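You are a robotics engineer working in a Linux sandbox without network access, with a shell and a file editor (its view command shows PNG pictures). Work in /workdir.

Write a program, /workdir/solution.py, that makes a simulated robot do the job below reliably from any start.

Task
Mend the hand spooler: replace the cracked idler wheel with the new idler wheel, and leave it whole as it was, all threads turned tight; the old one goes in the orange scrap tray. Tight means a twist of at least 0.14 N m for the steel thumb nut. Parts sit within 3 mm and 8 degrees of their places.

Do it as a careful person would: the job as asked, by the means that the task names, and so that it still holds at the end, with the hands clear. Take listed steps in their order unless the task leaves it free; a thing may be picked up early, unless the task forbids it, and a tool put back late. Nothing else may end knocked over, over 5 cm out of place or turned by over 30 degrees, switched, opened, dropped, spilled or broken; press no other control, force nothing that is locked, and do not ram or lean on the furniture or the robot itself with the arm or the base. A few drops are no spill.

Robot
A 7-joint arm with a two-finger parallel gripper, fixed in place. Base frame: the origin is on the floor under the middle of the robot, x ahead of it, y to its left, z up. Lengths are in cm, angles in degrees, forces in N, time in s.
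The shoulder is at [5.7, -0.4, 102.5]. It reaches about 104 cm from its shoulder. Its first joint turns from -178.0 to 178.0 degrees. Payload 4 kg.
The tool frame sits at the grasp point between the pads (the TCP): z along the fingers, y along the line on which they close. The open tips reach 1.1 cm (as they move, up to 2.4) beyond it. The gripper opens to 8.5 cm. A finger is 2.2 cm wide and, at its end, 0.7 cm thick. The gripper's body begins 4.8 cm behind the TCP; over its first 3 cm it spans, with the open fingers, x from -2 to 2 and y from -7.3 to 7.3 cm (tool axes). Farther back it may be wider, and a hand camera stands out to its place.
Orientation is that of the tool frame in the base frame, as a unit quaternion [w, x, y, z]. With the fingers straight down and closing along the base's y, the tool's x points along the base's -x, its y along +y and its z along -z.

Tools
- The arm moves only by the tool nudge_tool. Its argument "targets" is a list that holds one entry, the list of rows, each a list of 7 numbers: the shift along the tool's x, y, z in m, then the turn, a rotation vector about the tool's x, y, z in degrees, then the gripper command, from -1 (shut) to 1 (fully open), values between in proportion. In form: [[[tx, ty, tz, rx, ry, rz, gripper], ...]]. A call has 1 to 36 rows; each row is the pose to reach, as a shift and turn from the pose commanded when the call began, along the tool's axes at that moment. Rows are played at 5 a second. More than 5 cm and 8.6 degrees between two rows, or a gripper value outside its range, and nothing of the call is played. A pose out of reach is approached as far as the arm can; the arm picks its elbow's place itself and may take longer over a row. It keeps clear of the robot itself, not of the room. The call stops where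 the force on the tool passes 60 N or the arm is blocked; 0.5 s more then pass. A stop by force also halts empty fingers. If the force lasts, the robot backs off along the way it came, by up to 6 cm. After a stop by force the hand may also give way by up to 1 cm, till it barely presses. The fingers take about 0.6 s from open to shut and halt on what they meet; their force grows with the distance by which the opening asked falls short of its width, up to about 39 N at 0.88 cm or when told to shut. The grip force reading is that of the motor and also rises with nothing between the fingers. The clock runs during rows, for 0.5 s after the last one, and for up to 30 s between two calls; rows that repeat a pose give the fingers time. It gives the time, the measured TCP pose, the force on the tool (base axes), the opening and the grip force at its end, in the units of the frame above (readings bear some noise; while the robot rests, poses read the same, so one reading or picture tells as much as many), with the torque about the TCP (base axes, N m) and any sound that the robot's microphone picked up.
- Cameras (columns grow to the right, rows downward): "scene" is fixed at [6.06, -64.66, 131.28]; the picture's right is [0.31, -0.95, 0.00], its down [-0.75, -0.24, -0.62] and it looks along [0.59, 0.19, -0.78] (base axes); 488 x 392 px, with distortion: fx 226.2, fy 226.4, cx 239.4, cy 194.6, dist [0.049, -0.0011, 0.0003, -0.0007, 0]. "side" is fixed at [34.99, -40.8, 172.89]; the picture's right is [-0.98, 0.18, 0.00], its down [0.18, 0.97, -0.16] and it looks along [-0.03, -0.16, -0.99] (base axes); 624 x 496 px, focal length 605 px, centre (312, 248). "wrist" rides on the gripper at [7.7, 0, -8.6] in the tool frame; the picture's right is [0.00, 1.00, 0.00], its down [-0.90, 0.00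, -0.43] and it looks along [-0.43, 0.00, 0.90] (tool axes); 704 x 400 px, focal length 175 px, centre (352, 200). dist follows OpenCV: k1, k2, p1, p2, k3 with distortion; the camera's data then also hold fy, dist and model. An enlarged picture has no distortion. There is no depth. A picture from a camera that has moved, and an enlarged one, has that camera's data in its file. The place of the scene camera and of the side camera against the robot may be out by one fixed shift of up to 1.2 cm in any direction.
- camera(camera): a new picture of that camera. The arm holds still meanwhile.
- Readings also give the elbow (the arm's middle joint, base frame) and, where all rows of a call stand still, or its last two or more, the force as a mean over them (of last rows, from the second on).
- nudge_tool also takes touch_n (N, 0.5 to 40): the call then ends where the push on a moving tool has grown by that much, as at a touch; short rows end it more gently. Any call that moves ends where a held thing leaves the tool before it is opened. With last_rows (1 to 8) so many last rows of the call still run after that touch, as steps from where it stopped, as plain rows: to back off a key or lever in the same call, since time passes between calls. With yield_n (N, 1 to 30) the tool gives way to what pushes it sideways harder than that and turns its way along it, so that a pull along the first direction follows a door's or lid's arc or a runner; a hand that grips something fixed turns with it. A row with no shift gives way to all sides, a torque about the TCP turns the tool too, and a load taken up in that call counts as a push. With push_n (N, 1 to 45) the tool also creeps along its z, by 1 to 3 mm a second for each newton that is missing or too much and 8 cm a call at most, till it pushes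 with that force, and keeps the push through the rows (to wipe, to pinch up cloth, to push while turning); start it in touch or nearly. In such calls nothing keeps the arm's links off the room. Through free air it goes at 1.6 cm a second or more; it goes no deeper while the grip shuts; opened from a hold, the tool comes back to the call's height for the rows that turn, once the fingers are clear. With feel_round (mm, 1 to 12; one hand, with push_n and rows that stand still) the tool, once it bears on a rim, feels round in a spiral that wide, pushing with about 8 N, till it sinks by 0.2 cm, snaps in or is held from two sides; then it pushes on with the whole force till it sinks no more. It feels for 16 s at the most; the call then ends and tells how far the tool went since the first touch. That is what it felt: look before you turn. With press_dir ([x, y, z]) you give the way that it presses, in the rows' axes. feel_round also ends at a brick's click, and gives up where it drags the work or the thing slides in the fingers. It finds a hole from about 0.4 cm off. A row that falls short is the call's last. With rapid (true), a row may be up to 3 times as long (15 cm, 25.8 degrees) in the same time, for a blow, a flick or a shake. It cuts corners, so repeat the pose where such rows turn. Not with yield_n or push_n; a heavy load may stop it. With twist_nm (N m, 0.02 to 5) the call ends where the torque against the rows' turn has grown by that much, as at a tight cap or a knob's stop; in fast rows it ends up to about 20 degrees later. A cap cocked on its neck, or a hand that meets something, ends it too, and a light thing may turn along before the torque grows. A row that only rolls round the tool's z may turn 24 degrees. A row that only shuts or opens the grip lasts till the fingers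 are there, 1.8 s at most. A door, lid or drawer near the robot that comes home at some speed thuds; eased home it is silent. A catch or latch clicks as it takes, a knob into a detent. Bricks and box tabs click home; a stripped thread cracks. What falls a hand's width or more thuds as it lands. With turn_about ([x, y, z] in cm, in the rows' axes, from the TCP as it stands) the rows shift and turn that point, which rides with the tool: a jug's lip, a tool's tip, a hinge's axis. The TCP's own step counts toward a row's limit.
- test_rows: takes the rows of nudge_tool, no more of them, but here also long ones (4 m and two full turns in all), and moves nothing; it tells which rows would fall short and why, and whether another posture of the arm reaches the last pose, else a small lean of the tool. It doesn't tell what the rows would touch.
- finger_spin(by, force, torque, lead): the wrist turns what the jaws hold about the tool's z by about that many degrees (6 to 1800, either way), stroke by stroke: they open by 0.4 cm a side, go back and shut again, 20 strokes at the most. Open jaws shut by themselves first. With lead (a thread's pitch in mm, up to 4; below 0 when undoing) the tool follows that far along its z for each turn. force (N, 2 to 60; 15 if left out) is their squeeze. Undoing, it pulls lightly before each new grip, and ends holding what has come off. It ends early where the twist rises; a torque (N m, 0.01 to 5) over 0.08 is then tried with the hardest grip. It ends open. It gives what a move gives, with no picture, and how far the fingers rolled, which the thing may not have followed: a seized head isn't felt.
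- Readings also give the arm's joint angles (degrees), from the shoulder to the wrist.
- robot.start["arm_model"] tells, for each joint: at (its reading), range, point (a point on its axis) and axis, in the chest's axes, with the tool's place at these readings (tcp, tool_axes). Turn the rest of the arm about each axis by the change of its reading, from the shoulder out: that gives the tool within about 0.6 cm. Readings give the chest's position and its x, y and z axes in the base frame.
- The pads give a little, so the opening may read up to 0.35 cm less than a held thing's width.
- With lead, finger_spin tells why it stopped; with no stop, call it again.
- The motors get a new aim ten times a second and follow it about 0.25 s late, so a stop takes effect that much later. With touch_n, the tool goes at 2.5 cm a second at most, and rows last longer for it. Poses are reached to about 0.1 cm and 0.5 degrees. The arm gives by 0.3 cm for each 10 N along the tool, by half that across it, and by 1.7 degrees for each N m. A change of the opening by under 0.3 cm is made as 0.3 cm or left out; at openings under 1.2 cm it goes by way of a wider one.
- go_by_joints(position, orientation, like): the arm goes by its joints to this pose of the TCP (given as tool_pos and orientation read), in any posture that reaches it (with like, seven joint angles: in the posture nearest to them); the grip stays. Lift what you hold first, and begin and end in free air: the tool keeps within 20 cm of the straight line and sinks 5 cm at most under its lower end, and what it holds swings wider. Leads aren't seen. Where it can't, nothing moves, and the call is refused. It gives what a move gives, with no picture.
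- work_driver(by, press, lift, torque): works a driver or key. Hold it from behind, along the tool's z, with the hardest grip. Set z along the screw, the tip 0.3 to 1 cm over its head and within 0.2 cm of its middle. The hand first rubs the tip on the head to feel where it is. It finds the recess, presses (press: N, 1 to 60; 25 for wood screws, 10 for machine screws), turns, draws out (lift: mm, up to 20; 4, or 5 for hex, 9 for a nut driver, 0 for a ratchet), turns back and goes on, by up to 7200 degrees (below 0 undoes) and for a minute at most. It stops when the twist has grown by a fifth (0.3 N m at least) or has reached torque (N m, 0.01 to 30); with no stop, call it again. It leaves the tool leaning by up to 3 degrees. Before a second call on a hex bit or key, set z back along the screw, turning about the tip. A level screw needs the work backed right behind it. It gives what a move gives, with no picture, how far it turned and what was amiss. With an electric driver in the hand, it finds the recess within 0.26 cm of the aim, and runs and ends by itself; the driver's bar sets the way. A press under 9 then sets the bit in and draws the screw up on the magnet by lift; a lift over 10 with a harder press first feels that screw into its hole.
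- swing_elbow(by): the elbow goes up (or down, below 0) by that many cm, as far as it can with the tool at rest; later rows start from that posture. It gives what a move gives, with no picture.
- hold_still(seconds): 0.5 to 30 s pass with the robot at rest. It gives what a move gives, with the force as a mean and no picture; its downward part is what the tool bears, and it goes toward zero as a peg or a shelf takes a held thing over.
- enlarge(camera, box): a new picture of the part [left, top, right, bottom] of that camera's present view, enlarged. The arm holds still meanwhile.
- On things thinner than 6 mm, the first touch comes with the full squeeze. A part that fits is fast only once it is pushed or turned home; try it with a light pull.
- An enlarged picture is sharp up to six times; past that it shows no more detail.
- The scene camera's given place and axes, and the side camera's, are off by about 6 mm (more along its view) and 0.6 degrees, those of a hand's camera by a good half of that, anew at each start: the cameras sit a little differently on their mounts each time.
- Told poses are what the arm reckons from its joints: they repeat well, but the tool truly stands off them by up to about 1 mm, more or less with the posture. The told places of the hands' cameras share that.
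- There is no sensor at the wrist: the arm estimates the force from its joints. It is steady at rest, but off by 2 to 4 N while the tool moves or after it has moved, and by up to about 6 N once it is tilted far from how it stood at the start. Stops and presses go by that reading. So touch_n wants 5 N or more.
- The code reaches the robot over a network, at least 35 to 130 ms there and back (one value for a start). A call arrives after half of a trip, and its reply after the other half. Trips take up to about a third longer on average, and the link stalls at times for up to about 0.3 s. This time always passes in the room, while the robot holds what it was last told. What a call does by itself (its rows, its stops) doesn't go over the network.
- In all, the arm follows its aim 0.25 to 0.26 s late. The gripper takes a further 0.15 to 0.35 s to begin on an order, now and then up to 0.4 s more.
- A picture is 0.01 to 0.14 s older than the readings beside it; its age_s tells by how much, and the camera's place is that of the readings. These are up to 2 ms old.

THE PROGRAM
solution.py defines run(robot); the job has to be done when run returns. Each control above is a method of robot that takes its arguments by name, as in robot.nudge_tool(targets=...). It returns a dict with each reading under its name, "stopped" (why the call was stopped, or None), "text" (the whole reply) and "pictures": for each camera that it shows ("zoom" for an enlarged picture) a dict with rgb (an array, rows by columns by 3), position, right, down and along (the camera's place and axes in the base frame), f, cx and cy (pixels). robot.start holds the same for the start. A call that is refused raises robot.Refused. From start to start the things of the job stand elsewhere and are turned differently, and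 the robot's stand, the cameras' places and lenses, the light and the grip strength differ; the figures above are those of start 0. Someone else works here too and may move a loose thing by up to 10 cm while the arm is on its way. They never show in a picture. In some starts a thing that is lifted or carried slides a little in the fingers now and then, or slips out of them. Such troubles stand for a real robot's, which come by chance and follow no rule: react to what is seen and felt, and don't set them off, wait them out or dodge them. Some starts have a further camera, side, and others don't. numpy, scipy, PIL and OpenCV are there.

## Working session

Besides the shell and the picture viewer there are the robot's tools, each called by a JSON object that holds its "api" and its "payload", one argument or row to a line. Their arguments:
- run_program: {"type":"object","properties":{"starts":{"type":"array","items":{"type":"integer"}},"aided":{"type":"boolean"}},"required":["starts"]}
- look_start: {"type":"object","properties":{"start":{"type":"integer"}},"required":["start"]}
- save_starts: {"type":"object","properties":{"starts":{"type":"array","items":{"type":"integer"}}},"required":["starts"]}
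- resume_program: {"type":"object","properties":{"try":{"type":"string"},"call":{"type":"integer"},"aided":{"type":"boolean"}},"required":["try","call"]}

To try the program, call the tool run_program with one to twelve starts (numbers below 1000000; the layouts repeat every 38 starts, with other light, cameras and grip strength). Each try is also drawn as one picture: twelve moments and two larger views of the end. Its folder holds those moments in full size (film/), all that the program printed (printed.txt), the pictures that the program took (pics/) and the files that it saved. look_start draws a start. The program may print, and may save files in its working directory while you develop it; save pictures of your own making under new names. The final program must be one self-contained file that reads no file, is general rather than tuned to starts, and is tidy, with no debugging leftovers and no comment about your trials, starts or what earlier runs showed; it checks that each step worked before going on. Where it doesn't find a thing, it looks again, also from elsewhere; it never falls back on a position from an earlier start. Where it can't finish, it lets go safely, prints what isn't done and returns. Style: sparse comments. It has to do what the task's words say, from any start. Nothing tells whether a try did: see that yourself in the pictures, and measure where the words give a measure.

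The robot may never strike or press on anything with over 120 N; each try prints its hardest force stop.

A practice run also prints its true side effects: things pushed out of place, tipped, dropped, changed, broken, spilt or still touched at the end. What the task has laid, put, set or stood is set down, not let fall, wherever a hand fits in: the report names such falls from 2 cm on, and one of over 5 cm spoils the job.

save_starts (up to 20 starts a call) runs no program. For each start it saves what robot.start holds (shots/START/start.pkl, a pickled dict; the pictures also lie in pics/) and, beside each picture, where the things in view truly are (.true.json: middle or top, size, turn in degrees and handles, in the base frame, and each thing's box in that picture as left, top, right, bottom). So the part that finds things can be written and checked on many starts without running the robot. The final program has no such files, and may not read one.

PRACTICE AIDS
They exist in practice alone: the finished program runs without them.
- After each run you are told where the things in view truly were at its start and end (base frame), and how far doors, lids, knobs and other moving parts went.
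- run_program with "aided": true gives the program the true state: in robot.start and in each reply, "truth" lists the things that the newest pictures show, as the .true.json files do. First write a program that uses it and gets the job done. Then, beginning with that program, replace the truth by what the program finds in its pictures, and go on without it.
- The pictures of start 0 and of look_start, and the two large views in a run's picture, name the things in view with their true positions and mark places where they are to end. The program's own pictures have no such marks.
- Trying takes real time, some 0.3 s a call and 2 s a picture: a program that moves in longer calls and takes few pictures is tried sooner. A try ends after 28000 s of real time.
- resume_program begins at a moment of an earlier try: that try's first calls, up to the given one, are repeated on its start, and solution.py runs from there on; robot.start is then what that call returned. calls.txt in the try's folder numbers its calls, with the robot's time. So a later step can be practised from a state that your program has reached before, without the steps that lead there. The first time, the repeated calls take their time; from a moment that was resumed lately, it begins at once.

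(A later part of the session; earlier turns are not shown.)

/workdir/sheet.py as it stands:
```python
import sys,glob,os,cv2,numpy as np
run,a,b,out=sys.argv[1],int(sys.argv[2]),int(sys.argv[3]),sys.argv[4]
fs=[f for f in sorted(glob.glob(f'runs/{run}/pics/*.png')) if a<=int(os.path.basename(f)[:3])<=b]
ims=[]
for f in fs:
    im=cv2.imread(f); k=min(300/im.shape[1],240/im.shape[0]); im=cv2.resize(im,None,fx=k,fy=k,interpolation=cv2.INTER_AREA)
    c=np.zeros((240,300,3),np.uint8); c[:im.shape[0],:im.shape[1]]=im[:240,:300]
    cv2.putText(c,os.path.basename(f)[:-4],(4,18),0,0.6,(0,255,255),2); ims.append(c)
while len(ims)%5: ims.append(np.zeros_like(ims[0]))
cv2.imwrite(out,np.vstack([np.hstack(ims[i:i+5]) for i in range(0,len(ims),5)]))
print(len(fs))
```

```bash
cd /workdir && python3 sheet.py 027_start110 160 200 v/a.png; python3 sheet.py 027_start111 115 148 v/b.png; python3 sheet.py 030_start137 120 162 v/c.png; python3 sheet.py 028_start115 120 158 v/d.png;  python3 sheet.py 028_start118 120 158 v/e.png; python3 sheet.py 028_start121 120 158 v/f.png
python3 - <<'EOF'
import cv2,numpy as np
def tag(f,t):
    im=cv2.imread(f'v/{f}.png'); bar=np.zeros((34,im.shape[1],3),np.uint8); cv2.putText(bar,t,(5,26),0,0.9,(255,255,255),2); return np.vstack([bar,im])
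cv2.imwrite('v/g1.png',np.vstack([tag('a','start 110'),tag('b','start 111'),tag('c','start 137')]))
cv2.imwrite('v/g2.png',np.vstack([tag('d','start 115'),tag('e','start 118'),tag('f','start 121')]))
EOF
```

```text
16
12
17
13
13
13
```

View /workdir/v/g1.png

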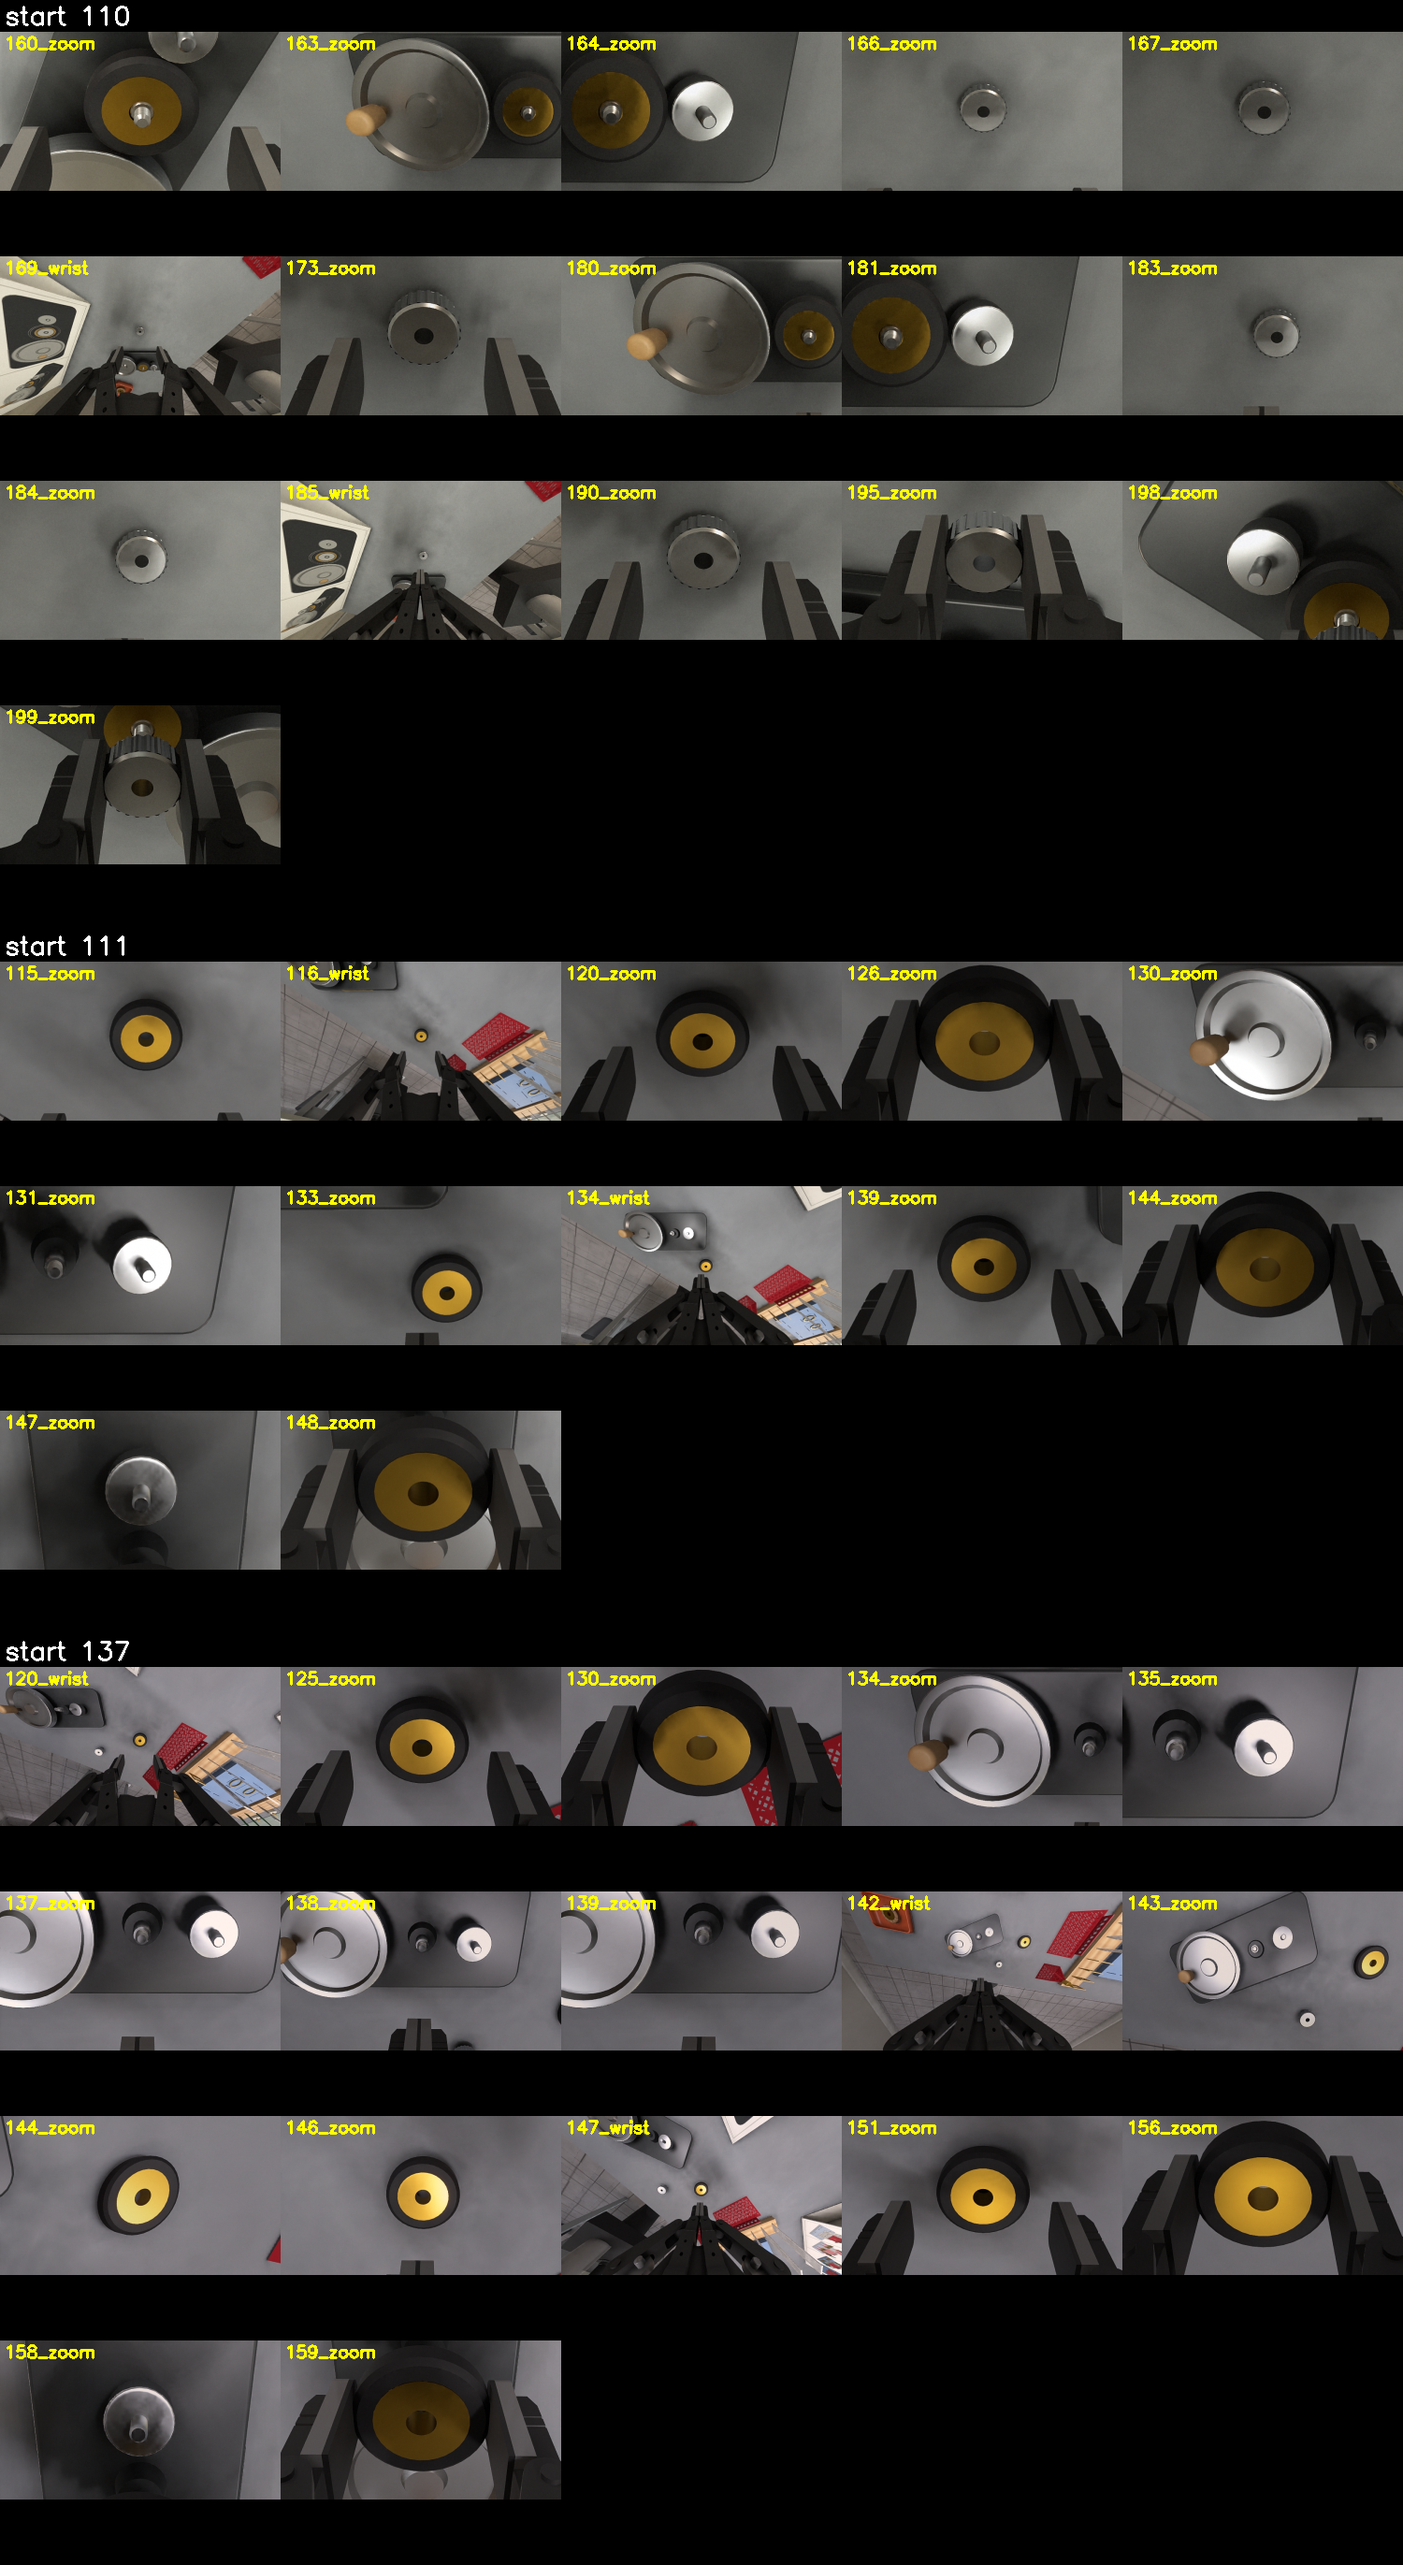

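View /workdir/v/g2.png

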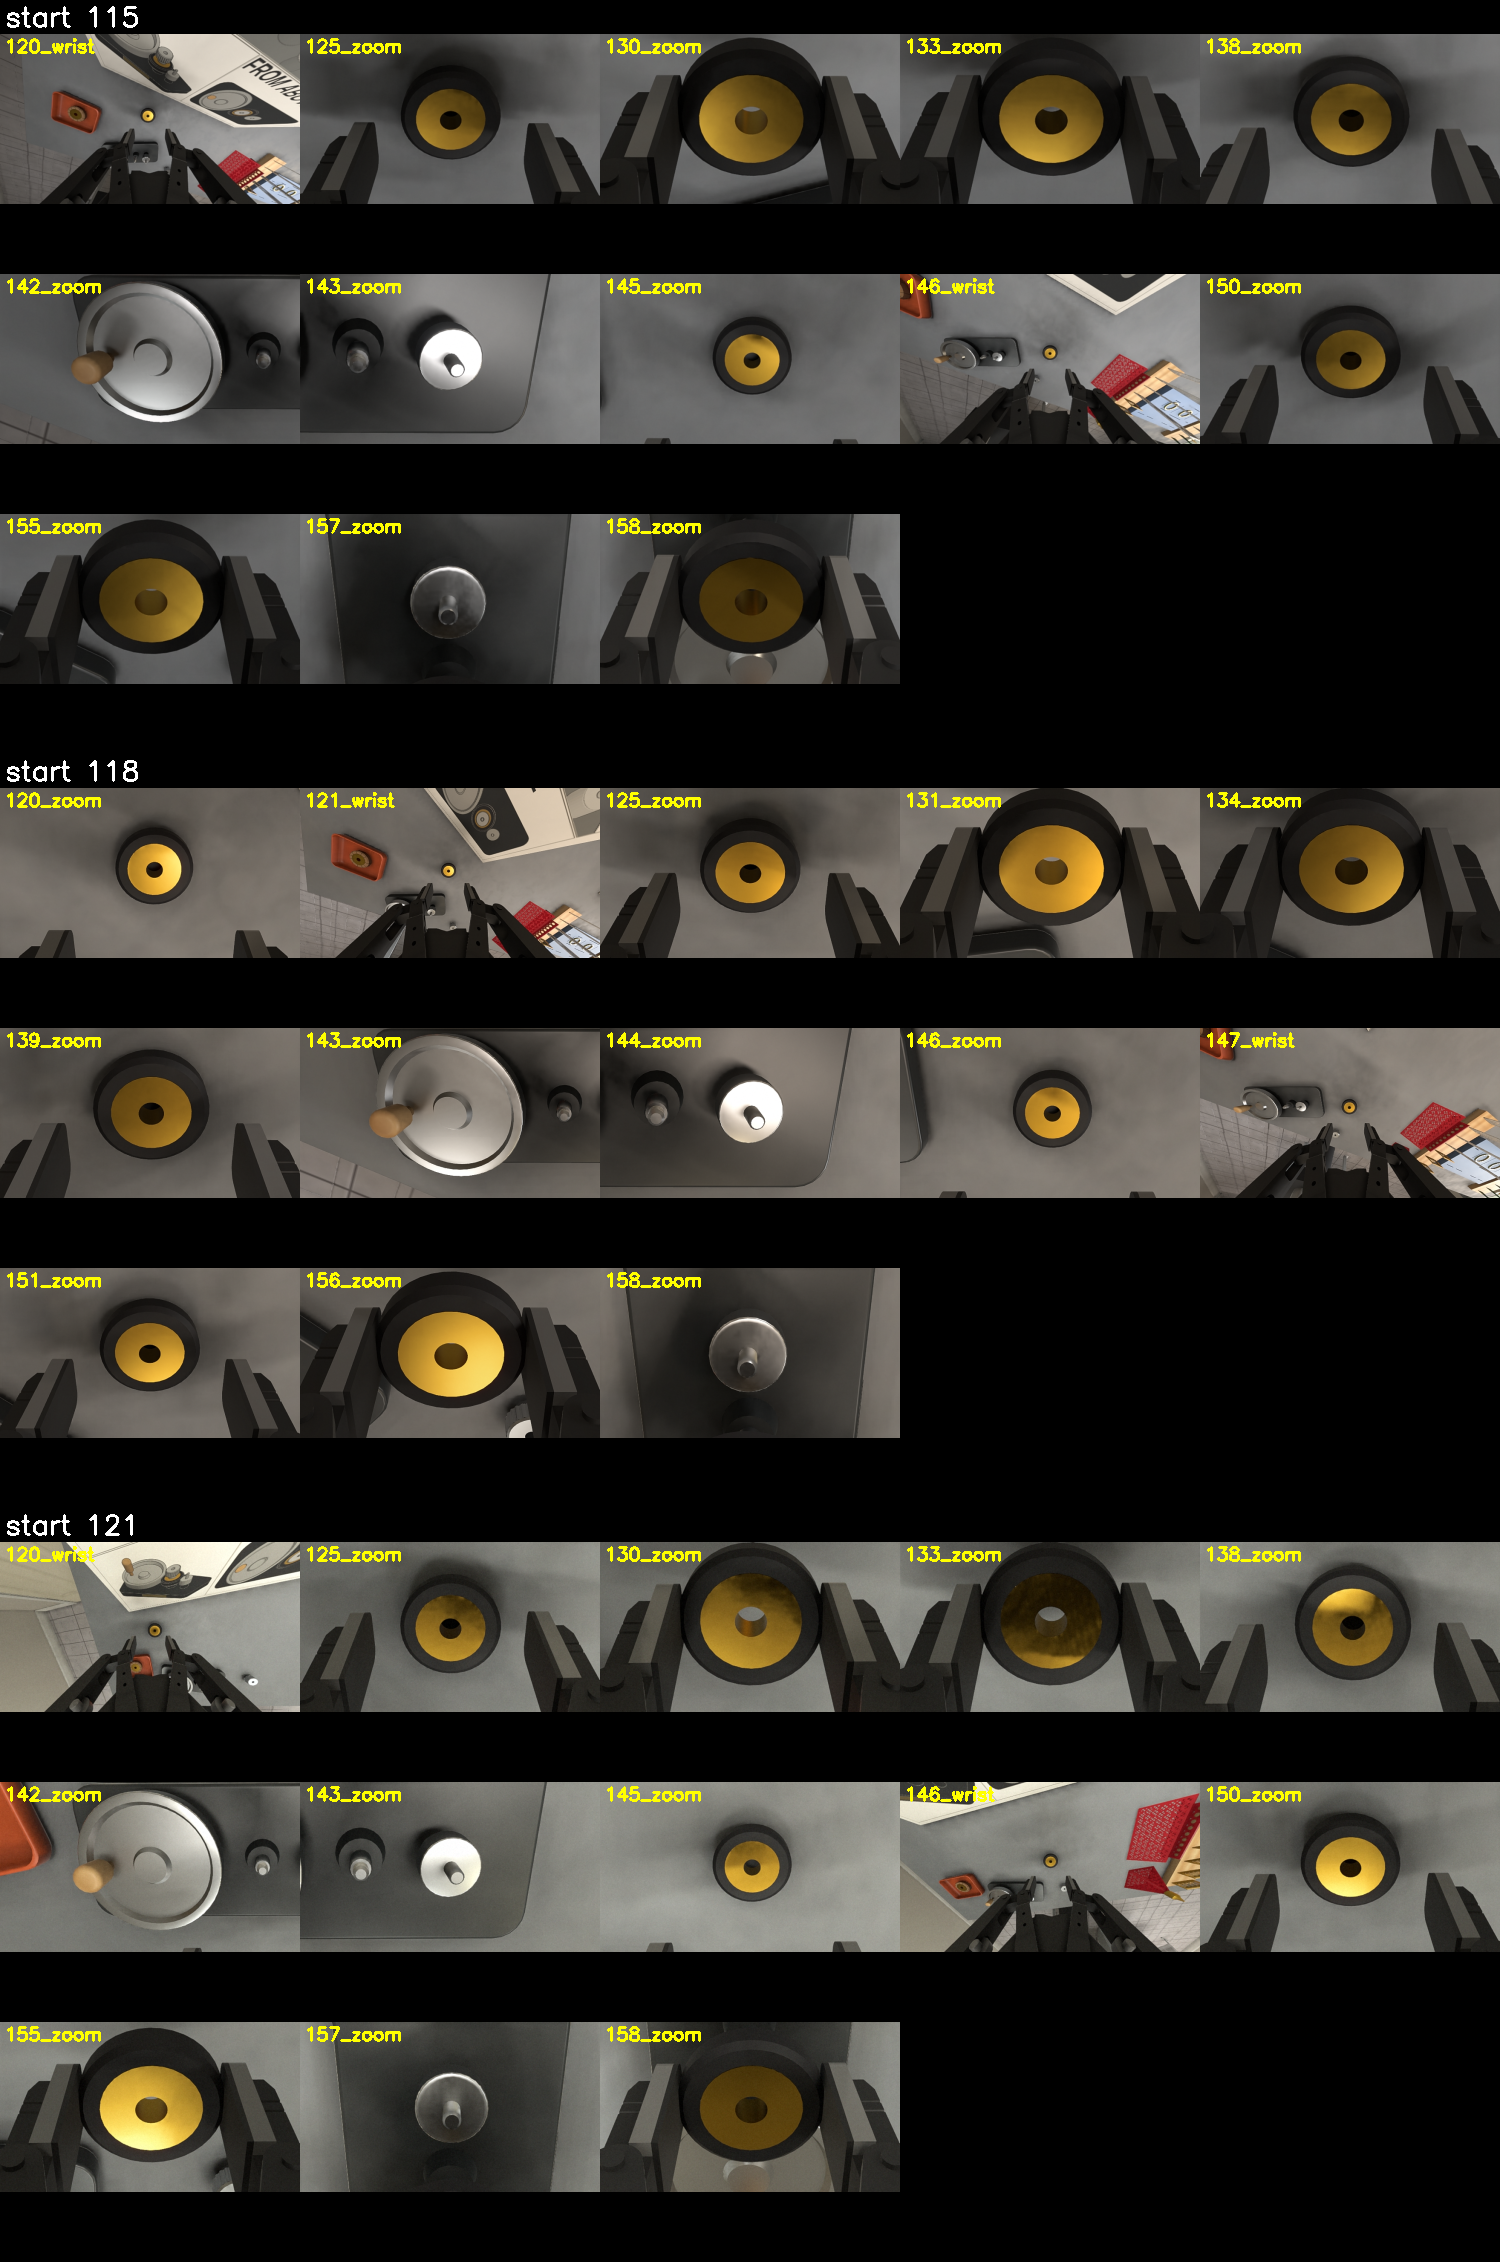

